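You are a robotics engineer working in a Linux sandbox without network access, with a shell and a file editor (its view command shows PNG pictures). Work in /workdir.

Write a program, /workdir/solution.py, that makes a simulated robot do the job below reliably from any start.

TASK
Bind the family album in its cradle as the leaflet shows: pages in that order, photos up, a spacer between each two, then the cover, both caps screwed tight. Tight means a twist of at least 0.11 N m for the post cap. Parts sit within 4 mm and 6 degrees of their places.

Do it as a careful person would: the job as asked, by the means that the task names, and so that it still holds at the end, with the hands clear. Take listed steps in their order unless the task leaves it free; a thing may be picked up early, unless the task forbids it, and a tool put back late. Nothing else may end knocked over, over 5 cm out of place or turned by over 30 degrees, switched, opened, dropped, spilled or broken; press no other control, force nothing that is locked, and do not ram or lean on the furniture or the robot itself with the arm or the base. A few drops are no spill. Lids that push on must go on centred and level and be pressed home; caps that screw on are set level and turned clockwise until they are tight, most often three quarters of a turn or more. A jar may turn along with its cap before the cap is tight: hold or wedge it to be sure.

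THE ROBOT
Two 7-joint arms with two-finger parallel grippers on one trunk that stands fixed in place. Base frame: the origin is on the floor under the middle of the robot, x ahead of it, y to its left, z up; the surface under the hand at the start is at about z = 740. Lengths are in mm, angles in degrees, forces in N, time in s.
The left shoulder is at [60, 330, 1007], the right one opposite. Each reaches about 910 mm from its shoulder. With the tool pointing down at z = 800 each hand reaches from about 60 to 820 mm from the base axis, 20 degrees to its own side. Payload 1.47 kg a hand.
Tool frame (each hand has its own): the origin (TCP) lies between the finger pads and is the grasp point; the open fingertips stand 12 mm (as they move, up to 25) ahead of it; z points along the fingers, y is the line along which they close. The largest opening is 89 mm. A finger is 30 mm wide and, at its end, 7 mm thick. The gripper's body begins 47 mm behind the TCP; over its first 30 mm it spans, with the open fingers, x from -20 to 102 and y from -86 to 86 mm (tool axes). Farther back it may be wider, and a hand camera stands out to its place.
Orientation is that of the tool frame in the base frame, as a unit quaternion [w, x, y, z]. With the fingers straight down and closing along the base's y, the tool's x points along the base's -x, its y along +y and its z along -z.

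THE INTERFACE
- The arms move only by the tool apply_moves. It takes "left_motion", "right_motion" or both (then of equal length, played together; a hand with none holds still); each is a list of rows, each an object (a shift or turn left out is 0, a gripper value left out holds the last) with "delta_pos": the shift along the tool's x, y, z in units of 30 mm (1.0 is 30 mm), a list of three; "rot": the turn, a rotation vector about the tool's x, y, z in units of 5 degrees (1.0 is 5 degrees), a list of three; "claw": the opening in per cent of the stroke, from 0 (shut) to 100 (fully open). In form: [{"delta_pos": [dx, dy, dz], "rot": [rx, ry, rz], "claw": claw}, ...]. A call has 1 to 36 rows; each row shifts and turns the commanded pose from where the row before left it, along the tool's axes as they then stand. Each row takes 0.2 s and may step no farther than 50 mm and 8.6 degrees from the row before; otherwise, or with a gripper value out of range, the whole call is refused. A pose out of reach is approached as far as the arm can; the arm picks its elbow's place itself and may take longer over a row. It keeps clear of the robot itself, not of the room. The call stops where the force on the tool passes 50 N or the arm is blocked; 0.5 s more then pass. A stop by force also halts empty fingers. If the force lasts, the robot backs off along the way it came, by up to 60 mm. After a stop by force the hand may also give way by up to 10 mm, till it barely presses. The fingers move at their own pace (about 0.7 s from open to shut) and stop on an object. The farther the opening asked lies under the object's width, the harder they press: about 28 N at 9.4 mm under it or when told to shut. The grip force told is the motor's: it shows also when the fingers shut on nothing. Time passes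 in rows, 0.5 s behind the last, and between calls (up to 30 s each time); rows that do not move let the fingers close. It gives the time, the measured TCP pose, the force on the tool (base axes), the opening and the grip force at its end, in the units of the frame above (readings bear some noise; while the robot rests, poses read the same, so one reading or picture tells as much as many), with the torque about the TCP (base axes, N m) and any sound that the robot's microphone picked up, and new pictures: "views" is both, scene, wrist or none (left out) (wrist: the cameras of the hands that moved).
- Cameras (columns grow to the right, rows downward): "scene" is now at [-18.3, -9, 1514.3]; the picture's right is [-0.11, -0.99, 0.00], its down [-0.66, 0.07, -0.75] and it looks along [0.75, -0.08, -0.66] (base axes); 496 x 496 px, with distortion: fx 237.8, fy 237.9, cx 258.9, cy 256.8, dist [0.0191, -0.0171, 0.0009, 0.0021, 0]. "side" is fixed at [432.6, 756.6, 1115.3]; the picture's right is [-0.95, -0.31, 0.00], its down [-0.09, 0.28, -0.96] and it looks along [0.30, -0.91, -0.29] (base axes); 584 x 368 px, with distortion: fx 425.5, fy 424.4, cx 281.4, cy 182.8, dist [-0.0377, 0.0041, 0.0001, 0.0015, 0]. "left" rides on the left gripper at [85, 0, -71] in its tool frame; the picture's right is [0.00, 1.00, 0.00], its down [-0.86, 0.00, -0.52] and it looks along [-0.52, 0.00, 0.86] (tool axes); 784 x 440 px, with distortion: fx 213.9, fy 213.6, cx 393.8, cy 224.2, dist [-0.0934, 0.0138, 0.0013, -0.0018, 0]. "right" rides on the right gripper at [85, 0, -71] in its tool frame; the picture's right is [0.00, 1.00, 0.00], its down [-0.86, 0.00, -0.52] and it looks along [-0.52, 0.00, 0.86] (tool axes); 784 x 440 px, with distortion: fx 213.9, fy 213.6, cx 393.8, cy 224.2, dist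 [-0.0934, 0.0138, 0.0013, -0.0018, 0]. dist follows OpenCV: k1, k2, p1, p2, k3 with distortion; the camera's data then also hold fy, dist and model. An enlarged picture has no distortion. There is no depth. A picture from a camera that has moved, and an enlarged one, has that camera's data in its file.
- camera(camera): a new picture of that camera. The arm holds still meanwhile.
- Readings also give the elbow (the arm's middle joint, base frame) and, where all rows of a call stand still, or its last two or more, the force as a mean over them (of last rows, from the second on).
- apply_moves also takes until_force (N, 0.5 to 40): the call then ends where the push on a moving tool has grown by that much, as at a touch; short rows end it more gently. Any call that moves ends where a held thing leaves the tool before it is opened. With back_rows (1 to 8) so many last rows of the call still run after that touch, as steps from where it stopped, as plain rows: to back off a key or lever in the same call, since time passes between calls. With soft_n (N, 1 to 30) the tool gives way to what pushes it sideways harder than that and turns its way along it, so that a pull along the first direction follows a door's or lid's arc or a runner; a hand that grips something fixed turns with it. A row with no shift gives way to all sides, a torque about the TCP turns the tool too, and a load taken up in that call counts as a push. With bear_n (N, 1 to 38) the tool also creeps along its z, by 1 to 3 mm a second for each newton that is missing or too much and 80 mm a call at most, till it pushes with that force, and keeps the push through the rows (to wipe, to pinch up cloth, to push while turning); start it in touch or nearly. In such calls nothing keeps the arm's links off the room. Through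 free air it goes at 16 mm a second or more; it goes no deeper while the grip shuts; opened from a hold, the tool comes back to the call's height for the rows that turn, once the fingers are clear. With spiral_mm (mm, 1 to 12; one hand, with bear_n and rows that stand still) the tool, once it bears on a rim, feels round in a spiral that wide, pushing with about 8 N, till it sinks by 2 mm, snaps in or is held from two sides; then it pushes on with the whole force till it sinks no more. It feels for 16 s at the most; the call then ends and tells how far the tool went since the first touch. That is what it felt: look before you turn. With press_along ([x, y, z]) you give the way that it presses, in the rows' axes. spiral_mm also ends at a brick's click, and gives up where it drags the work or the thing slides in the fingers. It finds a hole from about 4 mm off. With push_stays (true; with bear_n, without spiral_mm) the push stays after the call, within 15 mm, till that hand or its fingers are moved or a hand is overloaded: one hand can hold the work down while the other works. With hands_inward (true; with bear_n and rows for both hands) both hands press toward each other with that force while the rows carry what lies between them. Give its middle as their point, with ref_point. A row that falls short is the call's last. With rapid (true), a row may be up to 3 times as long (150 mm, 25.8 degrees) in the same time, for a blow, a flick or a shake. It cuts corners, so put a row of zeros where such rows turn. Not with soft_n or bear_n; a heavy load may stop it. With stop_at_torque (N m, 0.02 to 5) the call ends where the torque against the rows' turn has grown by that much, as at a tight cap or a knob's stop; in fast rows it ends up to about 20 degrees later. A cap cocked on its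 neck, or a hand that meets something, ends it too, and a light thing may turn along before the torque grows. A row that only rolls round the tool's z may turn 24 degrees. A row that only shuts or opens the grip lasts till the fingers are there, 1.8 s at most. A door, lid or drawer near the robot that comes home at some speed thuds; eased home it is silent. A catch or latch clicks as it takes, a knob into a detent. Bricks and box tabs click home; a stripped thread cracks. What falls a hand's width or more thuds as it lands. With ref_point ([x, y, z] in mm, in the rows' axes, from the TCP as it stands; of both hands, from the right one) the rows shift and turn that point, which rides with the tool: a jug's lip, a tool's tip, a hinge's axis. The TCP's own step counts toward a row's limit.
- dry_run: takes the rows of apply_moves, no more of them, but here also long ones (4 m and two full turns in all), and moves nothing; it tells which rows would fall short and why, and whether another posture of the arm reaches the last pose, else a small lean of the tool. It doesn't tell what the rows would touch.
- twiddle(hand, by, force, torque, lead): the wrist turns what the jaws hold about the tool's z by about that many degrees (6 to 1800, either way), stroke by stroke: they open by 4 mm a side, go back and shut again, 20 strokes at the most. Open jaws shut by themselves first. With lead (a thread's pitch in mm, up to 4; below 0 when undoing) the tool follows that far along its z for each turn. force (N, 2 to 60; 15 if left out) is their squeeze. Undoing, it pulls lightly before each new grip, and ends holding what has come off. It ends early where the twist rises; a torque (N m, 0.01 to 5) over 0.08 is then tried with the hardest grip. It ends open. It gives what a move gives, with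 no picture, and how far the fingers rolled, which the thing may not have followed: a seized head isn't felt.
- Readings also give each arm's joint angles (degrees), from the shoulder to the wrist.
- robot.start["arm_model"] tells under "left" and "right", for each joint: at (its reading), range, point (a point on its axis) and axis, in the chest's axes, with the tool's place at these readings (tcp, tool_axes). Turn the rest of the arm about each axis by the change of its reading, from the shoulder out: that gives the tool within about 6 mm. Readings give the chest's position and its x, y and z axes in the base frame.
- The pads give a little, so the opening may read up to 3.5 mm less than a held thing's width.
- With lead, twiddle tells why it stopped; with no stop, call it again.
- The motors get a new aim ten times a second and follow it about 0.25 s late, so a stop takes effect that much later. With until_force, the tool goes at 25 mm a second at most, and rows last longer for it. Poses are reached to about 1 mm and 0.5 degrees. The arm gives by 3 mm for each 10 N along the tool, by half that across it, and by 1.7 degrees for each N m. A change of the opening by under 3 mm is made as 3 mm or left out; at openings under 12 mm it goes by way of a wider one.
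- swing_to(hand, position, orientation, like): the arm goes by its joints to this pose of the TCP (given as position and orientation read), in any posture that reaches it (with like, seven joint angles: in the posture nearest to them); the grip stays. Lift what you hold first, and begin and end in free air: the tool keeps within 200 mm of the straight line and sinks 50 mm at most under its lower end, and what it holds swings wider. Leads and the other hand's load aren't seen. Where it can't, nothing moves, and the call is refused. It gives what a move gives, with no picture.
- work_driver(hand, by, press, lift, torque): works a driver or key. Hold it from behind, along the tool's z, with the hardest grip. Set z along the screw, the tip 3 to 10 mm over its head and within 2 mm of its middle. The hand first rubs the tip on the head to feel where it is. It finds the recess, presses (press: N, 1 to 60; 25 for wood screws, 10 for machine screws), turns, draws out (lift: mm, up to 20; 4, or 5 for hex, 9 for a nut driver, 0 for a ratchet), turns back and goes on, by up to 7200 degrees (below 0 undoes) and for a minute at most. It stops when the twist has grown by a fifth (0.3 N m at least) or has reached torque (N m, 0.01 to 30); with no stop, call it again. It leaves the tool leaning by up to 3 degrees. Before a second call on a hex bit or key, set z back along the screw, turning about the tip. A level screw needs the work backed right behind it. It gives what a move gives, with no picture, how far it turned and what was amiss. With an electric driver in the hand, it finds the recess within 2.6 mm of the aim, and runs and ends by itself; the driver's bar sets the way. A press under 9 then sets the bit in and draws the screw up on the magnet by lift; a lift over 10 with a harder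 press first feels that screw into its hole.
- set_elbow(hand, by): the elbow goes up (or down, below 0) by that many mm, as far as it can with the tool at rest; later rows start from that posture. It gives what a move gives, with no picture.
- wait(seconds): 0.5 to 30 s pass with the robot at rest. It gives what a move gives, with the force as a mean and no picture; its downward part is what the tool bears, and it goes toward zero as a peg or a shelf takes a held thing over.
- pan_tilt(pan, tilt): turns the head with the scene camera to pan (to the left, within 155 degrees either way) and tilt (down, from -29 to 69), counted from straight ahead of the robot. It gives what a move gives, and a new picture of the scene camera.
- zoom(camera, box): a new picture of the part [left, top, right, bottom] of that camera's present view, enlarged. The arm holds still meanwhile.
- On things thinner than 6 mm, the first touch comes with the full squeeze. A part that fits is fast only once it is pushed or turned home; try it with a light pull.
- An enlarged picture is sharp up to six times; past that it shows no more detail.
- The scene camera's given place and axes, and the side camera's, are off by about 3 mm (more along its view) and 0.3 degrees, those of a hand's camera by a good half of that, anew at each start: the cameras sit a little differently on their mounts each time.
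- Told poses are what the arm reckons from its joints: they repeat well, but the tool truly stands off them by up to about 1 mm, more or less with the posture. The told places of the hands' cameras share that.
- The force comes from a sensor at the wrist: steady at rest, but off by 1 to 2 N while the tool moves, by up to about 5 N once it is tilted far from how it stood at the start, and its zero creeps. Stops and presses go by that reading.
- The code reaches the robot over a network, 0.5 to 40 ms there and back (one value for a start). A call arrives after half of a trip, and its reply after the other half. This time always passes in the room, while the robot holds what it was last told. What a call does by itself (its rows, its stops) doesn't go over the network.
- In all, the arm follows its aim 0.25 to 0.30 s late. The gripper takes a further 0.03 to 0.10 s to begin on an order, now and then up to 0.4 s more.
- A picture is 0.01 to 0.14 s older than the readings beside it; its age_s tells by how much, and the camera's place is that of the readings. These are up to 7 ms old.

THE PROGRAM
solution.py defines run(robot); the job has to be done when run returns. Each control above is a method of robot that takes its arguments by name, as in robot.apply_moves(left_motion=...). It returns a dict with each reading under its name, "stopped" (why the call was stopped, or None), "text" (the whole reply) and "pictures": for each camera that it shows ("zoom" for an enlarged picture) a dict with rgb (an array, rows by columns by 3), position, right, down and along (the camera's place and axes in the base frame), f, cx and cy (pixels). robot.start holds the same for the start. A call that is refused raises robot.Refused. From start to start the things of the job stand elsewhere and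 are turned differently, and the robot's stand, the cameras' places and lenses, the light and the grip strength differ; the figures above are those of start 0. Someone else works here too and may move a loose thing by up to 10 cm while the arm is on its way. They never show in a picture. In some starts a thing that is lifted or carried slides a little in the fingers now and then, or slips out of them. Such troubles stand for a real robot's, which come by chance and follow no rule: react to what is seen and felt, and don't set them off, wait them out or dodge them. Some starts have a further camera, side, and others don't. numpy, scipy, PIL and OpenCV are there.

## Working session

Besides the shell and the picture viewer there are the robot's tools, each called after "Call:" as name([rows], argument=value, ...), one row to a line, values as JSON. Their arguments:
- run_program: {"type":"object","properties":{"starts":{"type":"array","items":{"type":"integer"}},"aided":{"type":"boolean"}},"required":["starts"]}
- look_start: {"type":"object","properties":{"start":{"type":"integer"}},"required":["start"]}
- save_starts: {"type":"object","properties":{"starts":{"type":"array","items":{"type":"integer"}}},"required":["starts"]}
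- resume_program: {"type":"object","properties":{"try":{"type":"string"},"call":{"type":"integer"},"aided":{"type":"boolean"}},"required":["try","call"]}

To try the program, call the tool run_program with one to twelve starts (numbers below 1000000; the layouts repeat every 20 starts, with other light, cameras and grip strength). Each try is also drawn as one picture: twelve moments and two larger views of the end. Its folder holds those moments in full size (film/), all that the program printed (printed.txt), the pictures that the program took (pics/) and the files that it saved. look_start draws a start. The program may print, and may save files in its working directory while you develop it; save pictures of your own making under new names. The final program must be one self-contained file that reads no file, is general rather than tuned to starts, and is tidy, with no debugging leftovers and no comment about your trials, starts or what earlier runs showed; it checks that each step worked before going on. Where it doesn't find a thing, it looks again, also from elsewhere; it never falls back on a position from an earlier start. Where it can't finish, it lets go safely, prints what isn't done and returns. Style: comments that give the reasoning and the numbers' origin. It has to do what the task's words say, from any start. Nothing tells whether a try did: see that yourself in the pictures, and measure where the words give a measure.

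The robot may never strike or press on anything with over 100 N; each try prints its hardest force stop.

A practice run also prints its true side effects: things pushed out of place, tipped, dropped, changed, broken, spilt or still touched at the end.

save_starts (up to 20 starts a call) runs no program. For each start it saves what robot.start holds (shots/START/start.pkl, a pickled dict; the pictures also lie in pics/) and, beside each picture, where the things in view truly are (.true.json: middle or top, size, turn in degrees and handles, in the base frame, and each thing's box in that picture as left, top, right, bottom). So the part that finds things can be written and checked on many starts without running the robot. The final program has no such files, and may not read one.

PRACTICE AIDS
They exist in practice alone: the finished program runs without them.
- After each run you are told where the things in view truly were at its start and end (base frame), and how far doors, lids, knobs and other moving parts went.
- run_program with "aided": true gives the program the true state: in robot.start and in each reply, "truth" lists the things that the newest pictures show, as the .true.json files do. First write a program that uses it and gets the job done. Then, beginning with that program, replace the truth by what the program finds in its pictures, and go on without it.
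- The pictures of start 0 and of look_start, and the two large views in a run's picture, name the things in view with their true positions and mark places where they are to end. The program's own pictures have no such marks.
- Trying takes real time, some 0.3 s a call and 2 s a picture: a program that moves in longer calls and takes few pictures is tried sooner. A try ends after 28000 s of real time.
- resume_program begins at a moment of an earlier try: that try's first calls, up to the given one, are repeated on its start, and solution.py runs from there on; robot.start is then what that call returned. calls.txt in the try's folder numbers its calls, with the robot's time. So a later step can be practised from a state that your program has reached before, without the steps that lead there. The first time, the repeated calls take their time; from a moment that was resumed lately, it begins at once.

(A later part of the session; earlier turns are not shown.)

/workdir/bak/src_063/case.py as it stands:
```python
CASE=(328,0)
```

```bash
cd /workdir && ls && ls src && wc -l src/*.py && cat mk.sh final.sh cs.sh && ls runs | tail -5
```

```text
aik.py
an1.py
an2.py
bak
col.pk
col.py
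cs.sh
e1.py
e2.py
e3.py
e4.py
e5.py
e6.py
ed.py
expo.py
final.sh
fk.py
gt.pk
h1.py
h2.py
h3.py
ht.pk
ht.py
ht2.py
hunt.py
hv.py
hz.py
kin.py
lg.sh
mk.sh
mktab.py
mont.py
off.py
pics
qs.py
rect.py
runs
s2.sh
shots
sl.sh
solution.py
src
start0
stats.py
summ.py
t1.py
t10.py
t11.py
t12.py
t13.py
t14.py
t15.py
t16.py
t17.py
t18.py
t19.py
t2.py
t20.py
t21.py
t22.py
t23.py
t24.py
t25.py
t26.py
t27.py
t3.py
t4.py
t5.py
t6.py
t7.py
t8.py
t9.py
tile.py
v
xbase.py
a_geom.py
b_robot.py
c_see.py
case.py
d_things.py
dev.py
drop.py
e_holds.py
e_job.py
e_job_old.py
f2_stray.py
f_job.py
g_small.py
res.py
tab.py
x0.py
x1.py
x10.py
x11.py
x12.py
x13.py
x14.py
x2.py
x3.py
x4.py
x5.py
x6.py
x7.py
x8.py
x9.py
    98 src/a_geom.py
   276 src/b_robot.py
   121 src/c_see.py
     1 src/case.py
   230 src/d_things.py
    30 src/dev.py
    25 src/drop.py
   106 src/e_holds.py
   514 src/e_job.py
   514 src/e_job_old.py
   175 src/f2_stray.py
   459 src/f_job.py
   358 src/g_small.py
    11 src/res.py
     1 src/tab.py
    37 src/x0.py
    81 src/x1.py
    16 src/x10.py
    24 src/x11.py
    23 src/x12.py
    36 src/x13.py
     4 src/x14.py
    43 src/x2.py
    13 src/x3.py
    14 src/x4.py
    34 src/x5.py
    12 src/x6.py
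     9 src/x7.py
    12 src/x8.py
    21 src/x9.py
  3298 total
cat src/a_geom.py src/b_robot.py src/c_see.py src/d_things.py src/e_holds.py src/f_job.py src/f2_stray.py src/g_small.py src/dev.py $@ > solution.py; python -m pyflakes solution.py 2>/dev/null; python -c "import ast;ast.parse(open('solution.py').read())"
cat src/a_geom.py src/b_robot.py src/c_see.py src/d_things.py src/e_holds.py src/f_job.py src/f2_stray.py src/g_small.py | grep -v '^ *DBG(' > solution.py
python -c "import ast;ast.parse(open('solution.py').read())"; wc solution.py; grep -n 'DBG\|_sys' solution.py
sh mk.sh src/res.py src/case.py src/x12.py
082_start322
083_start322
084_start322
085_start322
086_start322
```

```bash
cd /workdir && cat src/f_job.py
```

```text
# ---------------------------------------------------------------- the job

class Job:
    def __init__(self, robot):
        self.cell = Cell(robot)
        self.left, self.right = self.cell.left, self.cell.right
        self.sheets = []          # those still to come
        self.bearer = None        # the hand that has the next one
        self.top = None           # the last one laid
        self.stack_top = BACK_TOP
        self.spine = None         # the posts' frame, as last seen
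        self.tray = None
        self.vacant = None        # a place on its rails from which a spacer was taken
        self.rack = None          # its middle
        self.table_edge = None    # its x; felt only where a fallen sheet calls for it
        self.capped = []          # the posts that bear a tight cap
        self.riding = 0           # the album's side that stands too high: -1 near, 1 far
        self.again = 0            # how often the present step has gone wrong
        self.let_go = False       # whether its part has been left on the posts

    # ------------------------------------------------------------ trouble

    def attempt(self, name, step):
        """Do a step, afresh after each trouble; tells whether it is done."""
        self.let_go = False
        for self.again in range(8):
            try:
                step()
                return True
            except (Trouble, ValueError, cv2.error) as why:
                print(f"{name}: {why}")
                DBG('TROUBLE', name, why)
            self.clear(keep_sheet=True)
        return False

    def clear(self, keep_sheet=False):
        """Put back what the hands hold, and take them out of the way.  A sheet that has
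        got as far as the handover is kept as long as there is hope."""
        self.note_loss()
        for hand in sorted((self.left, self.right), key=lambda hand: hand.holds):
            if keep_sheet and hand.holds and (self.sheet_offered or self.sheet_passed):
                continue
            for action in (self.unload, self.park):
                try:
                    action(hand)
                except Trouble as why:
                    print(why)
                self.note_loss()

    def unload(self, hand):
        if hand.holds:
            hand.put_back()
        hand.load = None
        if not self.parked(hand):
            hand.grip(hand.width + 8)
            hand.move(hand.aim.backed(70), speed=80)

    def note_loss(self):
        """A sheet that has left its hand short of the posts is sought where that happened.
        Over its slot it may have fallen back; over the posts, onto them."""
        hand = self.bearer
        if hand is None or hand.holds:
            return
        sheet, self.bearer = self.sheets[0], None
        sheet.lost_at = hand.pose @ (90 * Z)
        if sheet.pose is not None and np.linalg.norm(sheet.lost_at - sheet.pose.p) > 150:
            sheet.pose = None
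        self.let_go = hand is self.left and sheet.lost_at[2] < POST_TIP + 40

    @property
    def sheet_offered(self):
        return self.right.holds and (self.right.pose @ self.right.load).gap(HANDOVER)[0] < 15

    @property
    def sheet_passed(self):
        return self.bearer is self.left and self.left.holds

    def check_hold(self, hand, width):
        # The pads give, so the opening may read less than a thick thing's width.
        if not max(width / 2, width - 4) < hand.width < min(width + 4, 1.7 * width):
            raise Trouble(f"it is not in the {hand.name} hand")

    # ------------------------------------------------------------ finding

    def rest(self, hand):
        """Out to the side, an arm is in the way of neither the other nor the head.
        A swing does not tip a load, so the left hand stays level with a sheet."""
        if hand is self.left and self.sheet_passed:
            return Pose([430, 560, TABLE + 380], turn(Z, 50) @ (HANDOVER @ SIDE_GRIP).R)
        return Pose([330, -480 * hand.side, TABLE + 360], downward(0))

    def parked(self, hand):
        return hand.aim.gap(self.rest(hand))[0] < 5

    def park(self, hand):
        if not self.parked(hand):
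            hand.rise(TABLE + 320 + 60 * hand.holds)
            hand.swing(self.rest(hand))

    def overviews(self):
        """Pictures of the whole table, each from another place."""
        table = [[400, -520, TABLE], [400, 540, TABLE],
                 [1100, -400, TABLE + 270], [1100, 400, TABLE + 270]]
        self.park(self.right)
        self.park(self.left)
        for aside in (0, 200):
            self.cell.turn_head(np.array([650, aside, TABLE + 60]))
            yield self.cell.look("scene", table, aside)
        for hand in (self.right, self.left):
            if not hand.holds:
                hand.swing(Pose([400, -150 * hand.side, TABLE + 400], downward(0, 55)))
                yield self.cell.look(hand.name, table, 0)
                self.park(hand)

    def seek(self, what, finder):
        for view in self.overviews():
            found = finder(view)
            if found is not None:
                self.park(self.right)
                self.park(self.left)
                return found
        raise Trouble(f"{what} cannot be seen")

    def see_leaflet(self, view):
        guess = Pose([900, 0, TABLE + 131], turn(Y, 30) @ axes(-Y, -X))   # it leans back by 30 degrees
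        score, pose = scan(view, LEAFLET, guess, 320, 8, spread(36, 3), WHITE)[0]
        view = self.cell.look(view.camera, pose @ LEAFLET.rim, 30)
        pose, share = refine(view, LEAFLET, pose, (8, 8, 8, 2, 1, 3), 10)
        colours = read_leaflet(view, pose)
        DBG(score, share, np.array(colours).ravel())
        # Above this brightness a colour is clipped; another camera may show it better.
        clipped = max(colour[0] for colour in colours) > 5.35 + 0.1 * self.again
        return colours if score > 0.65 and share > 0.6 and not clipped else None

    def see_rack(self, view):
        """The clearest sheet gives the rack's line, along which the others stand.  They are
        matched to the leaflet all at once: a cast of the light then cancels out."""
        def tint(image):
            return np.max([sheet.tint(image) for sheet in self.sheets], axis=0)

        outline = sheet_end(28, 4)
        _, first = scan(view, outline, standing(580, -280), 280, 4, spread(40, 4), tint)[0]
        line = turn(Z, heading(first.R[:, 1]) - 90)
        view = self.cell.look(view.camera, [first @ [90, 0, 0] + x * line[:, 0] for x in (-150, 150)], 90)
        # A photo's edge may outscore a dark sheet, so some spare outlines take part.
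        scores, poses = zip(*scan(view, outline, first, (200, 14), 2, spread(4, 2), tint, line,
                                  len(self.sheets) + 3, 24))
        gaps = colour_gaps([sheet.colour for sheet in self.sheets], [sheet_colour(view, pose) for pose in poses])
        matches = linear_sum_assignment(gaps - scores)[1]
        DBG([(round(scores[i], 2), round(gaps[k, i], 2)) for k, i in enumerate(matches)])
        if min(scores[i] for i in matches) < 0.45:
            return None
        for sheet, i in zip(self.sheets, matches):
            sheet.pose = poses[i]
        self.rack = np.mean([sheet.pose.p for sheet in self.sheets], axis=0)
        return True

    def see_tray(self, view):
        anywhere = Pose([620, 200, RAIL_TOP])
        score, tray = scan(view, TRAY, anywhere, 320, 5, spread(45, 3), pale_wood)[0]
        DBG(score, tray)
        return tray if score > 0.5 else None

    def see_album(self, view, guess, reach, turns, step, least):
        """The posts' frame, from the topmost sheet or else from the endpaper."""
        outline, tint, to_posts = ENDPAPER, WHITE, Pose([0, 88.4, 0])
        if self.top is not None:
            outline, tint, to_posts = SHEET, self.top.tint, SHEET_HOLES
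        guess = guess.at_height(self.stack_top) @ to_posts.inverse()
        found = locate(view, outline, guess, reach, turns, step, (5, 5, 0, 0, 0, 4), tint, least=least)
        return None if found is None else (found @ to_posts).at_height(POST_TIP)

    def find_album(self):
        anywhere = Pose([620, 90, 0])
        self.spine = self.seek("the album", lambda view: self.see_album(view, anywhere, 300, 30, 4, 0.55))

    def view_album(self):
        """Look down on the album with the right hand, and seek it if it is gone."""
        hand = self.right
        self.park(self.left)
        for _ in range(2):
            hand.rise(TABLE + 200)
            hand.move(overhead(hand, self.spine @ [0, -55, -7], 210 + 10 * self.again), width=STROKE)
            view = self.cell.look("right", self.spine @ SHEET_HOLES.inverse() @ SHEET_CORNERS, 45)
            spine = self.see_album(view, self.spine, 20, 4, 2, 0.3)
            if spine is not None:
                self.spine = spine
                return view
            self.find_album()
        raise Trouble("the album cannot be seen from above")

    def see_posts(self, camera, reach, posts=PAIR):
        view = self.cell.look(camera, self.spine @ posts, reach + 8)
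        spine = find_posts(view, self.spine.at_height(POST_TIP), reach, self.stack_top, posts)
        if spine is None:
            raise Trouble("the posts are not where they were")
        self.spine = spine

    def calibrate(self, hand):
        """A hand's camera sits up to 4 mm off its told place.  Seen at three rolls of
        the wrist, the endpaper seems to circle by that error; its height gives the rest."""
        paper = self.spine.at_height(BACK_TOP) @ Pose([0, -88.4, 0])

        def pose(lean, roll=0):
            return Pose(paper.p, downward(hand.azimuth(paper.p), lean) @ turn(Z, roll)).backed(65)

        lean = hand.least_lean(pose)
        hand.move(pose(lean).at_height(TABLE + 280).shifted([-80, 0, 0]), width=STROKE)
        rows, seen = [[0, 0, 10, 0, 0, 0]], [[10 * BACK_TOP]]
        for roll in (0, 75, -75):
            hand.move(pose(lean, roll))
            view = self.cell.look(hand.name, paper @ ENDPAPER.rim, 20)
            found = locate(view, ENDPAPER, paper, 21, 2, 3, (5, 5, 5, 0, 0, 3), WHITE, least=0.4)
            if found is None:
                raise Trouble("the album has moved")
            rows.append(np.hstack([np.eye(3), -hand.pose.R]))
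            seen.append(found.p)
        solution, misfit = np.linalg.lstsq(np.vstack(rows), np.concatenate(seen), rcond=None)[:2]
        DBG(solution, misfit)
        if misfit[0] > 4:
            raise Trouble("the album has moved")
        hand.mount_error += solution[3:]
        hand.move(pose(lean))
        self.park(hand)
        self.spine = upright(Pose(solution[:3], found.R), POST_TIP) @ Pose([0, 88.4, 0])

    def get_ready(self):
        colours = self.seek("the leaflet", self.see_leaflet)
        self.sheets = [Sheet(f"page {i + 1}", colour, PAGE) for i, colour in enumerate(colours[:4])]
        self.sheets.append(Sheet("the cover", colours[4], COVER))
        self.tray = self.seek("the tray", self.see_tray)
        self.find_album()
        self.calibrate(self.left)
        self.calibrate(self.right)

    def check_stack(self, hand, outline, thickness, tint):
        """A sheet or spacer has to lie flat on the stack: only with both posts through
        its holes can it lie that low.  If so, it counts to the stack."""
        guess = self.spine.at_height(self.stack_top + thickness)
        view = self.cell.look(hand.name, guess @ outline.rim, 32)
        found = locate(view, outline, guess, (10, 28), 3, 1, (2, 2, 4, 0, 2, 2), tint, least=0.35)
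        if found is None or np.abs((found @ PAIR)[:, 2] - guess.p[2]).max() > 4:
            raise Trouble("it does not lie on the posts")
        self.stack_top += thickness
        self.spine = upright(found, POST_TIP)

    # ------------------------------------------------------------ sheets

    def add_sheet(self):
        sheet, hand = self.sheets[0], self.right
        if self.let_go:
            # If the second look fails too, it counts as fallen.
            self.let_go, sheet.pose, sheet.lost_at = False, None, self.spine @ [0, -70, 0]
            hand.move(overhead(hand, self.spine.p, 210 + 15 * self.again), width=STROKE)
        else:
            if self.sheet_passed:
                self.view_album()
                self.park(hand)
                self.left.swing(HANDOVER @ SHEET_HOLES @ self.left.load.inverse())
            else:
                if not self.sheet_offered:
                    self.draw_sheet(sheet)
                self.pass_sheet(sheet)
            self.lay_sheet(sheet)
        self.check_stack(hand, BOUND_END, sheet.thickness, sheet.tint)
        self.top = self.sheets.pop(0)
        hand.rise(TABLE + 300)

    def reach_into_rack(self, sheet):
        """Set the right hand's fingers astride a sheet in its slot; gives the plan to draw it."""
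        hand = self.right
        if sheet.pose is None:
            self.seek(sheet.name, self.see_rack)
        grip = plan_draw(hand, sheet.pose)[0]
        # From 35 mm before the sheet the camera sees its face, and so its lean.
        lookout = (sheet.pose @ grip).shifted(75 * Z + 35 * sheet.pose.R[:, 2]).turned(sheet.pose.R[:, 1], -15)
        self.park(self.left)
        self.park(hand)
        hand.swing(lookout.shifted([-50, 0, 50]))
        hand.move(lookout, width=18)
        view = self.cell.look("right", sheet.pose @ SHEET_CORNERS, 35)
        nearby = [other.colour for other in self.sheets if other.pose.gap(sheet.pose)[0] < 105]
        guess, sheet.pose = sheet.pose, None
        score, guess = scan(view, sheet_end(60, 5), guess, 20, 1.5, spread(4, 1), sheet.tint)[0]
        pose, share = refine(view, sheet_end(130, 12), guess, (1.5, 4, 6, 3, 4, 0), 3)
        gaps = colour_gaps(nearby, [sheet_colour(view, pose)])
        DBG(score, share, pose @ [90, 0, 0], np.degrees(np.arcsin(pose.R[2, 2])), gaps.ravel(), sheet.name)
        # Should the rack have been shifted, this would be a neighbour, whose colour fits
        # better by 0.06 or more; the cameras' own differences make up to 0.02.
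        if score < 0.35 or share < 0.6 or gaps[0] > gaps.min() + 0.02 + 0.004 * self.again:
            raise Trouble("it is not where it was seen")
        sheet.pose = pose = pose.shifted((RACK_TOP - (pose @ [90, 0, 0])[2]) * Z)
        pose = pose.backed(sheet.thickness / 2)
        grip, hold, free, out = plan_draw(hand, pose)
        # The sheets lean back, so the gap behind may be the narrower: keep 2 mm forward.
        astride = Pose((pose @ grip).p + 2 * pose.R[:, 2], hold.R)
        hand.move(astride.shifted(34 * pose.R[:, 0]), speed=100)
        if hand.move(astride, until_force=5):
            raise Trouble("the fingers met something beside it")
        return grip, hold, free, out

    def draw_sheet(self, sheet):
        """Take a sheet with the right hand and bring it to the handover."""
        hand = self.right
        if sheet.lost_at is None and self.again > 4:
            sheet.lost_at = self.rack
        astray = sheet.pose is None and sheet.lost_at is not None
        grip, hold, free, out = self.reach_for_stray(sheet) if astray else self.reach_into_rack(sheet)
        hand.move(hold, speed=30, width=8)
        hand.grip(0)
        self.check_hold(hand, sheet.thickness)
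        self.bearer, hand.load, hand.way_back = hand, grip.inverse(), [hold]
        hand.carry(free, speed=50)
        hand.carry(out, speed=100, spin=30)
        offer = HANDOVER @ grip
        if astray:
            # The last joint may have to go right round, which takes a swing, and room below.
            hand.rise(offer.p[2] + 60)
            hand.swing(hand.within_reach(offer.shifted(60 * Z)))
        else:
            # Draw it in before turning it, which takes reach; but keep it well over the table.
            near = Pose([np.clip(self.spine.p[0] - 110, 440, 550), -230, out.p[2]], out.R)
            hand.raise_elbow()
            hand.carry(*[hand.within_reach(lifted(near.toward(offer, share), grip, CARRY_HEIGHT - 20 * share ** 2))
                         for share in np.linspace(0, 0.9, 10)])
        hand.carry(offer)
        self.check_hold(hand, sheet.thickness)

    def pass_sheet(self, sheet):
        """From the right hand to the left, whose camera first sees how it hangs."""
        left, right = self.left, self.right
        right.raise_elbow()
        guess = right.pose @ right.load
        for back, aside in ((75, 160), (100, 120), (50, 200)):
            left.swing((guess @ SIDE_GRIP).backed(back).shifted(aside * Y))
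            view = self.cell.look("left", guess @ SHEET_CORNERS, 40)
            pose = locate(view, SHEET, guess, 36, 20, 3, (5, 5, 1, 0, 0, 4), sheet.tint, guess.R, 0.27)
            if pose is not None:
                break
        else:
            raise Trouble("it cannot be seen in the right hand")
        take = pose.backed(sheet.thickness / 2) @ SIDE_GRIP
        # The upper arm passes the upright here, where rows may spin the shoulder to its end.
        left.swing(take.backed(75))
        left.grip(30)
        left.move(take, speed=80)
        left.grip(0)
        self.check_hold(left, sheet.thickness)
        self.bearer, left.load, right.load = left, left.pose.inverse() @ pose @ SHEET_HOLES, None
        # Should all else fail, it can be left lying on top of the posts.
        left.way_back = [self.over_posts(sheet, z) for z in (POST_TIP, TABLE + 250)]
        right.grip(30)
        right.move(right.aim.backed(40), right.aim.backed(40).shifted([-40, -170, -30]))

    def over_posts(self, sheet, z, aside=0):
        """The left hand's pose with the sheet's underside this high at the holes."""
        place = self.spine.at_height(z + sheet.thickness) @ Pose([0, aside, 0], turn(X, -LAY_TILT))
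        return place @ self.left.load.inverse()

    def see_holes(self, sheet):
        """How the sheet lies in the left hand; the wider search is for one that has slid."""
        guess = self.left.pose @ self.left.load
        for reach, turns in ((8, 4), (45, 20)):
            view = self.cell.look("right", guess @ PAIR, reach + 22)
            found = locate(view, BOUND_END, guess, reach, turns, 1.5, (3, 3, 3, 0, 0, 3),
                           sheet.tint, guess.R, 0.3)
            if found is not None:
                found, share = refine(view, HOLES, found, (1, 1, 2, 0, 0, 1), 1)
                DBG(share, guess.inverse() @ found)
                if share > 0.7:
                    self.left.load = self.left.pose.inverse() @ found
                    return
        raise Trouble("its holes cannot be seen")

    def line_up(self, place, see):
        """Bring the holes of what the left hand holds over the posts, look and correct.
        Holes of 8 mm take the posts' 3.4 mm tips from 2.3 mm off."""
        hand = self.left
        for _ in range(4):
            hand.move(place(POST_TIP + 11), place(POST_TIP + 4.5), speed=60)
            see()
            off = np.abs(hand.pose @ hand.load @ PAIR - self.spine @ PAIR)[:, :2].max()
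            DBG(off)
            if off < 0.85:
                break
        if off > 1.5:
            raise Trouble("it does not stay over the posts")

    def thread(self, sheet, most_torque):
        """Lower the holes over the posts; if they catch, lift the sheet off again."""
        hand = self.left
        self.see_posts("right", 15)
        hand.move(self.over_posts(sheet, POST_TIP + 16), speed=80)
        self.see_holes(sheet)
        self.line_up(lambda z: self.over_posts(sheet, z), lambda: self.see_holes(sheet))
        free = hand.read("ft_torque")
        hand.move(self.over_posts(sheet, max(self.stack_top + 3.5, BACK_TOP + 9)), speed=15)
        DBG(hand.read("ft_torque") - free)
        caught = (hand.read("ft_torque") - free) @ self.spine.R[:, 0] > most_torque
        if caught:
            hand.move(*[self.over_posts(sheet, POST_TIP + 25, aside) for aside in (0, -38)], speed=40)
        return not caught

    def lay_sheet(self, sheet):
        left, right = self.left, self.right
        beside = self.over_posts(sheet, POST_TIP + 25, -38)
        left.move(beside.at_height(TABLE + 270))
        left.move(beside)
        lookout = overhead(right, self.spine @ [0, -5, 0], 210)
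        right.move(lookout.shifted(60 * Z), lookout, width=STROKE)
        # Caught on a post's tip, the sheet twists the hand with some 0.4 N m; holes that
        # merely rub on the posts give up to 0.3.
        if not any(self.thread(sheet, most_torque) for most_torque in (0.25, 0.3, 0.35)):
            raise Trouble("it does not go over the posts")
        bound = left.pose @ left.load
        self.bearer, left.load, self.let_go = None, None, True
        left.grip(sheet.thickness + 5)
        # Slide out under the free end: drawn back, the finger would let the sheet tip off a post.
        out = left.aim.shifted(-76 * bound.R[:, 1]).turned(bound.R[:, 0], 2, bound.p)
        left.move(out, speed=100)
        left.move(out.backed(70), out.backed(70).shifted([0, 60, 120]))

    def nudge(self, hand, start, end, facing):
        """Push the album with the sides of the open fingers, 16 mm from their middle."""
        def beside(point, lean):
            return pinch(point - 16 * unit(end - start), facing, lean)

        lean = hand.least_lean(lambda lean: beside(start, lean))
        hand.move(beside(start, lean).shifted(45 * Z), width=70)
        if hand.move(beside(start, lean), until_force=4):
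            raise Trouble("the fingers met something beside the album")
        hand.move(beside(end, lean), speed=10, until_force=3)
        hand.move(beside(start, lean), beside(start, lean).shifted(45 * Z), speed=80)

    def square_up(self):
        """The finger drags the loose album a little with each sheet: push it home again."""
        for pushes in range(4):
            view = self.view_album()
            guess = self.spine.at_height(FENCE_TOP) @ Pose([0, 15, 0])
            home = locate(view, FENCE, guess, (6, 22), 3, 2, (3, 3, 0, 0, 0, 3), pale_wood, least=0.35)
            if home is None:
                raise Trouble("the cradle cannot be seen")
            creep = (home.inverse() @ self.spine.p)[1]
            DBG(home.inverse() @ self.spine)
            if creep > -1.5 - 0.3 * pushes:
                return
            # The sheets' free ends lie 168 mm from the posts.
            self.nudge(self.right, *(home @ [[0, y - 168, -1] for y in (creep - 8, 1.5)]), heading(home.R[:, 1]))
        raise Trouble("the album does not go home in its cradle")

    def push_off_fence(self, side):
        """One side of the album rides on the cradle's fence: push it in, just over the fence."""
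        self.view_album()
        self.park(self.right)
        path = self.spine.at_height(FENCE_TOP + 2) @ [[side * (65 + x), -40, 0] for x in (14, -7)]
        self.left.move(overhead(self.left, self.spine.p, 260))
        self.nudge(self.left, *path, heading(self.spine.R[:, 0]))
```

```bash
cd /workdir && cat src/f2_stray.py
```

```text
    # ------------------------------------------------------------ a sheet that has fallen

    def nearer_hand(self, point):
        return min(self.right, self.left, key=lambda hand: np.linalg.norm(point - hand.shoulder))

    def views_round(self, spot, margin):
        """Pictures of a spot from the head, and from a hand on as many sides as it reaches."""
        hand = self.nearer_hand(spot)
        self.park(self.right)
        self.park(self.left)
        self.cell.turn_head(spot)
        space = [[*spot[:2], z] for z in (TABLE, RACK_TOP + 20)]
        views = [self.cell.look("scene", space, margin)]
        for bearing in hand.side * (np.arange(-80, 150, 40) + 9 * (self.again % 4)):
            # So the spot shows above the picture's middle, clear of the fingers.
            R = downward(bearing, 49)
            lookout = Pose([*spot[:2], TABLE + 410] - 200 * level(bearing) - R @ LENS, R)
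            if hand.stretch(lookout) < FULL_STRETCH - 10 and lookout.backed(WRIST[0]).p[0] > 100:
                with suppress(Trouble):
                    hand.swing(lookout)
                    hand.grip(STROKE)
                    views.append(self.cell.look(hand.name, space, margin))
        self.park(hand)
        return views

    def see_stray(self, sheet):
        """Its pose.  A far find is looked at again from round about it."""
        tint = hued(sheet.colour)
        for _ in range(2):
            spot = sheet.lost_at
            views = self.views_round(spot, 380)
            score, pose = hunt(views, tint, np.array([*spot[:2], TABLE + 80]), [300, 300, 80])
            DBG(len(views), score, pose, 'tilt', np.degrees(np.arccos(abs(pose.R[2, 2]))))
            if score < 0.16:
                raise Trouble("it has fallen and cannot be seen")
            sheet.lost_at = pose.p
            if np.linalg.norm((pose.p - spot)[:2]) < 90:
                break
        pose = right_way_round(views, tint, pose)
        DBG(pose, pose.R[:, 0], pose.R[:, 2])
        return pose

    def reach_for_stray(self, sheet):
        """One that still stands on its bound end is taken there.  Any other is slid to a clear
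        bay at the table's edge, and turned till its free end juts out."""
        for round_ in range(10):
            pose = self.see_stray(sheet)
            if pose.R[2, 0] > 0.64:
                return self.stand_up(sheet, pose)
            x, y, _ = pose.p
            self.table_edge = edge = self.table_edge or self.feel_edge(y)
            beside, askew = y - self.rack[1], -heading(-pose.R[:, 0])
            # Before the cradle; or, right of the rack, clear of the arm's own foot.
            bay = self.spine.p[1] - 120 if beside > 0 else min(self.rack[1] - 280, -590)
            if x > self.rack[0] - 60 and -150 < beside < 100:
                self.drag(sheet, pose, x, self.rack[1] + (150 if beside > 0 else -190))
            elif beside > 0 and x > edge + 90:
                # Out from between rack, cradle and tray; aslant by turns, in case it is wedged.
                self.drag(sheet, pose, edge + 24, y + (0, 70, -50)[round_ % 3])
            elif abs(y - bay) > 40 or abs(askew) > 15 and not edge + 12 < x < edge + 36:
                self.drag(sheet, pose, edge + 22, bay)   # from here its corners pass the cradle
            elif abs(askew) > 15:
                self.spin(sheet, pose, askew)
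            elif not max(edge + 12, 315) < x < edge + 60:
                self.drag(sheet, pose, max(edge + 35, 324), y)
            else:
                return self.scoop(pose)
        raise Trouble("it cannot be brought to the table's edge")

    def stand_up(self, sheet, pose):
        """It may lean on a neighbour.  The gap between them is wider lower down, so the fingers
        take it from the side, set it upright, and glide round it to the free end."""
        hand = self.right
        lean = np.degrees(np.arcsin(pose.R[2, 2]))
        tipped = [pose.turned(pose.R[:, 1], -share * lean, pose @ [-90, 0, 0]) for share in np.linspace(0, 1, 5)]
        # All of these stay on the margin.  One that leans little has room at its top.
        entries = [right_grip(-15, -53, 70), right_grip(15, -53, 50), right_grip(79, -25, 0)]
        entries = [entry for entry in entries[::1 if abs(lean) > 7 else -1]
                   if max(hand.stretch(step @ entry) for step in tipped) < FULL_STRETCH - 5]
        if not entries:
            raise Trouble("it stands out of reach")
        entry, plan = entries[max(self.again - 1, 0) % len(entries)], plan_draw(hand, tipped[-1])
        DBG(lean, len(entries), entry)
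        before = (pose @ entry).backed(60)
        hand.swing(hand.within_reach(before.at_height(TABLE + 310)))
        hand.move(before, width=12)
        if hand.move(pose @ entry, until_force=4):
            raise Trouble("the fingers met something beside it")
        hand.grip(0)
        self.check_hold(hand, sheet.thickness)
        hand.move(*[step.shifted(Z) @ entry for step in tipped], speed=40, spin=20)
        hand.grip(10)
        if entry.p[1] < -50:
            hand.move(tipped[-1] @ right_grip(68, -50, 45), speed=80)
        hand.move(plan[1], speed=80)
        return plan

    def feel_edge(self, stray_y):
        """Where the table ends toward the robot, felt well beside the fallen sheet."""
        hand = self.right
        y = -60 if stray_y < -290 else -520   # between these stands the arm's own foot
        above = pinch(np.array([self.spine.p[0] - 280, y, TABLE + 40]), 90, 0)
        hand.swing(above.at_height(TABLE + 310))
        for _ in range(4):
            hand.move(above, width=0)
            if not hand.move(above.shifted(-48 * Z), until_force=3):
                break
            hand.move(above)
            above = above.shifted(-40 * X)
        if not hand.move(hand.aim.shifted(120 * X), until_force=3):
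            raise Trouble("the table's edge cannot be felt")
        edge = hand.pose.p[0] + 7   # a finger's thickness
        DBG(edge, self.spine.p[0] - edge)
        hand.move(hand.aim.shifted(-15 * X), above)
        return edge

    def slide(self, point, shift, turn_by=0, about=None):
        """Press the shut fingertips on a sheet and move them; they hold better than the table."""
        hand = self.nearer_hand(point + shift / 2)
        # The camera has to stay on the side away from the rack.
        tool = pinch(point, np.copysign(90, point[1] - self.rack[1]) - turn_by / 2, 0)
        hand.swing(hand.within_reach(tool.at_height(TABLE + 310)))
        hand.move(tool.shifted(30 * Z), width=0)
        if not hand.move(tool.shifted(-15 * Z), until_force=2.5):
            raise Trouble("it is not where it was seen")
        start = hand.aim
        path = [start.turned(Z, share * turn_by, about).shifted(share * shift) for share in np.linspace(0, 1, 7)]
        # The harder the press, the faster the fingers follow a sheet that comes off its prop.
        hand.move(start, start, *path, speed=max(30, np.linalg.norm(shift) / 5), spin=30,
                  bear_n=9 if point[2] > TABLE + 12 else 4)
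        DBG(hand.pose, hand.read("ft_force"))
        hand.rise(hand.aim.p[2] + 50)

    def drag(self, sheet, pose, x, y):
        """Near its middle a propped sheet cannot tip; but the fingers have to be over the table,
        and the gripper, 60 mm thick to either side, off the sheets in the rack."""
        others = [rod for other in self.sheets[1:] for rod in rods(other.pose, 60, (90, -65, 90, 65))]
        point = max(pose @ [[a, b, 0] for a in spread(72, 8) for b in spread(48, 8)], key=lambda point: (
            min(point[0] - self.table_edge - 22, 0) + min(clearance(point, others) - 25, 0)
            - np.linalg.norm(point - pose.p) / 3))
        if clearance(point, others) < 0:
            raise Trouble("it lies among the other sheets, out of the fingers' reach")
        sheet.lost_at = np.array([x, y, pose.p[2]])
        self.slide(point, sheet.lost_at - pose.p)

    def spin(self, sheet, pose, turn_by):
        """A sheet does not follow a twist of the fingers, but it follows a corner led round its
        middle, by four fifths.  The corner must move onto the table, or the middle drifts off it."""
        way = np.sign(turn_by)
        corners = [(way * heading(corner - pose.p), corner) for corner in pose @ (SHEET_CORNERS - 9 * np.sign(SHEET_CORNERS))]
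        start, corner = min((pair for pair in corners if pair[0] > -95), key=lambda pair: pair[0])
        self.slide(corner, np.zeros(3), way * min(1.2 * abs(turn_by), 35 - start, 90), pose.p)

    def scoop(self, pose):
        """The lower finger lifts the end that juts out, till the sheet lies between the fingers.
        The hand is pitched down so far that it clears the plate on which the arms stand: by 50
        degrees for a sheet's middle at x = 335, and by 1 degree less for each 3.5 mm more."""
        hand, grip, opening = self.right, top_grip(0), 42
        pitch = max(50 - (pose.p[0] - 335) / 3.5, 35) + self.again
        flat = Pose([*pose.p[:2], TABLE + 2], axes(level(heading(pose.R[:, 0])), np.sign(pose.R[2, 2]) * Z))
        hinge, axis = flat @ [-90, 0, 0], np.cross(flat.R[:, 0], Z)
        raised = flat.turned(axis, pitch, hinge)
        hold = raised @ grip
        on_lower_finger = raised @ [90, 0, 0] - opening / 2 * np.cross(axis, raised.R[:, 0])
        # Half the opening makes up the last 7 degrees.
        path = [hold.shifted(flat.turned(axis, angle, hinge) @ [90, 0, 0] - on_lower_finger)
                for angle in np.linspace(-1, pitch - 7, 8)]
        before = path[0].shifted(25 * flat.R[:, 0])
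        hand.swing(before.shifted([100, 0, 280]), then=before)
        hand.move(before.shifted(60 * Z), before, width=opening)
        if hand.move(path[0], until_force=4):
            raise Trouble("the fingers met something beside it")
        hand.move(*path, speed=50)
        return grip, hold, hold.shifted(60 * Z), lifted(hold.shifted(60 * X), grip, CARRY_HEIGHT)
```

```bash
cd /workdir && cat src/a_geom.py src/b_robot.py
```

```text
"""Bind the family album: four pages with spacers between them, the cover, two caps.

The right hand lifts each sheet out of the rack from above and passes it to the left
hand, which lays it over the posts from the robot's side (the rack leaves no room for
a level right hand).  The right hand's camera lines holes and posts up meanwhile.
The left hand sets the spacers and the caps under its own camera.

Lengths are in mm and angles in degrees, in the base frame unless said otherwise.
"""
import copy
import itertools
from contextlib import suppress

import cv2
import numpy as np
from scipy.optimize import linear_sum_assignment
from scipy.spatial.transform import Rotation

X, Y, Z = np.eye(3)


class Trouble(Exception):
    """A step did not work."""


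class Refusal(Trouble):
    """The robot would not do a call, and nothing moved."""


# ---------------------------------------------------------------- geometry

def unit(v):
    return v / np.linalg.norm(v, axis=-1, keepdims=True)


def turn(axis, degrees):
    return Rotation.from_rotvec(unit(np.asarray(axis, float)) * np.radians(degrees)).as_matrix()


def heading(v):
    return np.degrees(np.arctan2(v[1], v[0]))


def level(degrees):
    """The level unit vector with this heading."""
    return turn(Z, degrees) @ X


def axes(x, z):
    return np.column_stack([x, np.cross(z, x), z])


class Pose:
    """A place and an orientation.  `a @ b` chains poses or maps points."""

    def __init__(self, p, R=np.eye(3)):
        self.p, self.R = np.array(p, float), np.array(R, float)

    def __matmul__(self, other):
        if isinstance(other, Pose):
            return Pose(self.p + self.R @ other.p, self.R @ other.R)
        return np.asarray(other, float) @ self.R.T + self.p

    def inverse(self):
        return Pose(-self.R.T @ self.p, self.R.T)

    def shifted(self, by):
        return Pose(self.p + by, self.R)

    def at_height(self, z):
        return Pose([self.p[0], self.p[1], z], self.R)

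    def backed(self, by):
        """Moved back along its own z."""
        return self.shifted(-by * self.R[:, 2])

    def turned(self, axis, degrees, about=None):
        about = self.p if about is None else about
        R = turn(axis, degrees)
        return Pose(about + R @ (self.p - about), R @ self.R)

    def twist_to(self, other):
        """The rotation vector (degrees, own axes) that leads to the other orientation."""
        return Rotation.from_matrix(self.R.T @ other.R).as_rotvec(degrees=True)

    def toward(self, other, share):
        R = Rotation.from_rotvec(self.twist_to(other) * share, degrees=True).as_matrix()
        return Pose(self.p + (other.p - self.p) * share, self.R @ R)

    def gap(self, other):
        return np.linalg.norm(other.p - self.p), np.linalg.norm(self.twist_to(other))


def downward(camera_heading, lean=0):
    """Fingers down, the camera on the given side, the tips swung that way by `lean`."""
    x = level(camera_heading)
    return turn(np.cross(x, Z), lean) @ axes(x, -Z)


# ---------------------------------------------------------------- the robot

# Link lengths, read off robot.start["arm_model"] with all joints at zero: (along, across).
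UPPER_ARM, FOREARM, WRIST = (293.0, 52.5), (342.5, 77.5), (247.0, 76.0)
FULL_STRETCH = 645   # shoulder to wrist; the straight arm spans 648.8
EASY_STRETCH = 628   # up to here the elbow is bent enough to follow rows well
STROKE = 89.0        # the largest opening
TIP = 24.0           # nearly shut fingertips stand this far ahead of the TCP
ROW_TIME = 0.2
LENS = np.array([85.0, 0, -71])   # a hand's camera in the tool frame; it looks 31 degrees inward


class Hand:
    """One arm with its gripper.  Rows are relative, so it keeps the commanded pose."""

    def __init__(self, cell, name):
        self.cell, self.name = cell, name
        self.side = 1 if name == "right" else -1
        model = cell.state["arm_model"][name]
        self.low, self.high = np.array(model["range"]).T
        self.shoulder = np.array(cell.state["chest position"]) + model["point"][0]
        self.aim = self.pose
        self.mount_error = np.zeros(3)   # of its camera, in the tool's axes
        self.load = None                 # the pose of what it holds, in the tool frame
        self.way_back = []               # the poses passed since that was taken

    def read(self, what):
        return np.array(self.cell.state[f"{self.name}_{what}"], float)

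    @property
    def pose(self):
        w, x, y, z = self.read("orientation")
        return Pose(self.read("position"), Rotation.from_quat([x, y, z, w]).as_matrix())

    @property
    def width(self):
        return float(self.read("width"))

    @property
    def holds(self):
        return self.load is not None and self.width > 1

    def stretch(self, pose):
        """The least distance from shoulder to wrist with which a pose can be held."""
        d = pose.backed(WRIST[0]).p - self.shoulder
        along = d @ pose.R[:, 2]
        return np.hypot(along, np.sqrt(d @ d - along ** 2) - WRIST[1])

    def least_lean(self, *pose_makers, least=0):
        """The least lean with which all these poses (functions of it) are in easy reach."""
        leans = range(least, 37, 2)
        stretch = [max(self.stretch(make(lean)) for make in pose_makers) for lean in leans]
        return leans[np.argmin(np.maximum(stretch, EASY_STRETCH))]

    def azimuth(self, point):
        return heading(point - self.shoulder)

    def postures(self, pose):
        """All joint sets that reach a pose, with elbow and wrist places.

        The last joint fixes the wrist.  The forearm then has to be square to the sixth
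        axis and at a known angle to the line from the shoulder, which leaves two ways.
        """
        def dot(a, b):
            return (a * b).sum(-1, keepdims=True)

        def angle(a, b, about):
            return np.arctan2(dot(np.cross(a, b), about), dot(a, b))

        x, y, z = pose.R.T
        q7 = np.radians(np.arange(-174, 175, 1.0))[:, None]
        c, s = np.cos(q7 * self.side), np.sin(q7 * self.side)
        x6, y6 = s * y - c * x, -s * x - c * y
        wrist = pose.p - WRIST[0] * z + WRIST[1] * x6
        span = np.linalg.norm(wrist - self.shoulder, axis=1, keepdims=True)
        line = (wrist - self.shoulder) / span
        upper, fore = np.hypot(*UPPER_ARM), np.hypot(*FOREARM)
        found = []
        with np.errstate(invalid="ignore"):
            cone = (np.arccos((fore ** 2 + span ** 2 - upper ** 2) / (2 * fore * span))
                    + np.arctan2(FOREARM[1], FOREARM[0]))
            a, b = dot(line, z), dot(line, x6)
            for way, flip in itertools.product((1, -1), repeat=2):
                q6 = -np.arctan2(b, a) - way * np.arccos(np.cos(cone) / np.hypot(a, b))
                z5 = np.cos(q6) * z - np.sin(q6) * x6
                x4 = np.cos(cone) * unit(z5 - dot(z5, line) * line) - np.sin(cone) * line
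                y4 = np.cross(z5, x4)
                elbow = wrist - FOREARM[0] * z5 + FOREARM[1] * x4
                up = unit(elbow - self.shoulder)
                z3 = (UPPER_ARM[0] * up - UPPER_ARM[1] * np.cross(y4, up)) / upper
                q1 = np.arctan2(flip * z3[:, 1:2], flip * z3[:, :1])
                y2 = np.hstack([-np.sin(q1), np.cos(q1), 0 * q1])
                q = np.degrees(np.hstack([
                    self.side * q1, flip * np.arccos(z3[:, 2:]), self.side * angle(y2, y4, z3),
                    angle(z3, z5, y4) % (2 * np.pi), self.side * angle(y4, y6, z5),
                    (q6 + np.pi) % (2 * np.pi) - np.pi, q7]))
                found.append(np.hstack([q, elbow])[((q > self.low) & (q < self.high)).all(1)])
        found = np.vstack(found)
        return found[:, :7], found[:, 7:]

    def swing_once(self, pose, then=None):
        """Go by the joints, into the plainest posture for this pose or for one to follow:
        elbow up, joints off their ends."""
        q, elbow = self.postures(then or pose)
        if not len(q):
            raise Trouble(f"the {self.name} hand cannot reach {pose.p.round()}")
        room = np.minimum(q - self.low, self.high - q).min(1)
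        # A sixth joint below zero would hang the wrist under a level tool.
        merit = np.minimum(room, 45) + elbow[:, 2] / 5 - np.abs(q[:, 2]) / 4 - 200 * (q[:, 5] < 10)
        x, y, z, w = Rotation.from_matrix(pose.R).as_quat()
        reply = self.cell.call("swing_to", hand=self.name, position=pose.p.tolist(),
                               orientation=[w, x, y, z], like=q[np.argmax(merit)].tolist())
        self.arrive(pose, reply["stopped"])

    def swing(self, pose, then=None):
        """A swing that would stray too far is refused: then untwist the arm and come nearer."""
        for _ in range(3):
            with suppress(Refusal):
                return self.swing_once(pose, then)
            with suppress(Trouble):
                self.swing_once(self.aim)
            way = (pose.p - self.aim.p) * [1, 1, 0]
            self.move(self.aim.shifted(way * 90 / max(np.linalg.norm(way), 90)))
        self.swing_once(pose)

    def move(self, *poses, speed=200, spin=40, width=None, goes=2, **stops):
        """Go straight through the poses (mm/s, degrees/s).  With a stop condition,
        tell whether it was met; any other stop is trouble.  Close to the trunk the
        arm may end a little short while its elbow comes round, and gets a second go."""
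        rows, last = [], self.aim
        for goal in poses:
            far, round_ = last.gap(goal)
            count = max(1, int(np.ceil(max(far / speed, round_ / spin) / ROW_TIME - 0.01)))
            start = last
            for i in range(count):
                # The robot takes rows to a tenth of a mm and degree; the rest goes into the next.
                step = start.toward(goal, (i + 1) / count)
                shift, twist = (last.inverse() @ step.p).round(1), last.twist_to(step).round(1)
                last = last @ Pose(shift, Rotation.from_rotvec(twist, degrees=True).as_matrix())
                row = {"delta_pos": (shift / 30).tolist(), "rot": (twist / 5).tolist()}
                if width is not None:
                    row["claw"] = min(100, 100 * width / STROKE)
                rows.append((row, last))
        for first in range(0, len(rows), 36):
            part = rows[first:first + 36]
            motion = {f"{self.name}_motion": [row for row, _ in part]}
            stopped = self.cell.call("apply_moves", **motion, **stops)["stopped"]
            if "bear_n" in stops or stops and "asked" in (stopped or ""):
                self.aim = self.pose
                return True
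            self.arrive(part[-1][1], stopped, 1 if stops else goes)
        return False

    def arrive(self, goal, stopped, goes=1):
        far, round_ = self.pose.gap(goal)
        if stopped or far > 6 or round_ > 3:
            self.aim = self.pose
            if stopped or far > 40 or goes == 1:
                raise Trouble(f"the {self.name} hand did not get to {goal.p.round()}: "
                              f"{stopped or f'{far:.0f} mm and {round_:.0f} degrees short'}")
            self.move(goal, speed=50, spin=20, goes=goes - 1)
        else:
            self.aim = goal

    def raise_elbow(self):
        """Rows may leave the elbow thrown inward, in the other arm's way."""
        with suppress(Refusal):
            self.cell.call("set_elbow", hand=self.name, by=200)

    def grip(self, width):
        self.move(self.aim, width=width)

    def carry(self, *poses, **pace):
        self.move(*poses, **pace)
        self.way_back += poses

    def put_back(self):
        """Go back the way it came, and feel for the end."""
        place, *way = self.way_back
        self.rise(way[-1].p[2] if way else 0)
        self.move(*way[::-1], speed=100, spin=30)
        self.move(place, until_force=3)
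        self.load = None

    def within_reach(self, pose):
        """The pose drawn in toward the shoulder as far as the reach asks for."""
        for _ in range(30):
            if self.stretch(pose) > EASY_STRETCH:
                pose = pose.shifted(-10 * level(self.azimuth(pose.p)))
        return pose

    def rise(self, z):
        try:
            self.move(self.within_reach(self.aim.at_height(max(z, self.aim.p[2]))))
        except Trouble:
            # Close to the trunk the arm may stop a little short, which is high enough.
            if self.pose.p[2] < z - 50:
                raise


def tones(rgb):
    """Brightness and two colour ratios, as logarithms: contrasts then hold in any light."""
    r, g, b = np.moveaxis(np.log(rgb.astype(np.float32) + 16), -1, 0)
    return np.dstack([(r + g + b) / 3, r - g, g - b])


class View:
    """A picture with its camera's geometry."""

    def __init__(self, picture, camera):
        self.rgb, self.camera = picture["rgb"], camera
        self.tones = tones(self.rgb)
        self.pose = Pose(picture["position"],
                         np.column_stack([picture[k] for k in ("right", "down", "along")]))
        self.f = np.array([picture["f"], picture.get("fy", picture["f"])])
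        self.centre = np.array([picture["cx"], picture["cy"]])
        self.dist = picture.get("dist")

    def project(self, points):
        q = (np.asarray(points, float) - self.pose.p) @ self.pose.R
        xy = q[..., :2] / np.maximum(q[..., 2:], 1)
        if self.dist is not None:
            # Only used to aim a zoom, so the radial terms are enough.
            r2 = np.minimum((xy ** 2).sum(-1, keepdims=True), 5)
            xy = xy * (1 + self.dist[0] * r2 + self.dist[1] * r2 ** 2)
        return self.centre + self.f * xy

    def scale(self, point):
        """Pixels to the mm at a point."""
        return self.f[0] / max((point - self.pose.p) @ self.pose.R[:, 2], 1)


class Cell:
    """The robot with its latest readings and its cameras."""

    def __init__(self, robot):
        self.robot, self.state = robot, dict(robot.start)
        self.left, self.right = Hand(self, "left"), Hand(self, "right")
        self.hands = {"left": self.left, "right": self.right}
        self.cameras = {name: View(shot, name) for name, shot in robot.start["pictures"].items()}
        self.mounts = {name: hand.pose.inverse() @ self.cameras[name].pose
                       for name, hand in self.hands.items()}

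    def call(self, control, **arguments):
        try:
            reply = getattr(self.robot, control)(**arguments)
        except self.robot.Refused as why:
            raise Refusal(f"{control} was refused: {why}") from None
        self.state.update(reply)
        return reply

    def turn_head(self, point):
        d = point - self.cameras["scene"].pose.p
        tilt = np.degrees(np.arctan2(-d[2], np.hypot(d[0], d[1])))
        reply = self.call("pan_tilt", pan=float(heading(d)), tilt=float(min(tilt, 68)))
        self.cameras["scene"] = View(reply["pictures"]["scene"], "scene")

    def look(self, camera, points, margin):
        """An enlarged picture that holds the points and a margin round them."""
        whole = self.cameras[camera]
        if camera in self.hands:
            whole.pose = self.hands[camera].pose @ self.mounts[camera]
        ring = margin * np.array([level(a) for a in range(0, 360, 45)])
        pixels = whole.project((np.reshape(points, (-1, 1, 3)) + ring).reshape(-1, 3))
        size = np.array(whole.rgb.shape[1::-1])
        low, high = np.clip(pixels.min(0), 0, size), np.clip(pixels.max(0), 0, size)
        half = np.maximum(high - low, size / 6) / 2   # pictures are sharp up to six times
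        middle = np.clip((low + high) / 2, half, size - half)
        box = np.round([*(middle - half), *(middle + half)]).astype(int).tolist()
        view = View(self.call("zoom", camera=camera, box=box)["pictures"]["zoom"], camera)
        if camera in self.hands:
            hand = self.hands[camera]
            view.pose = view.pose.shifted(hand.pose.R @ hand.mount_error)
        return view
```

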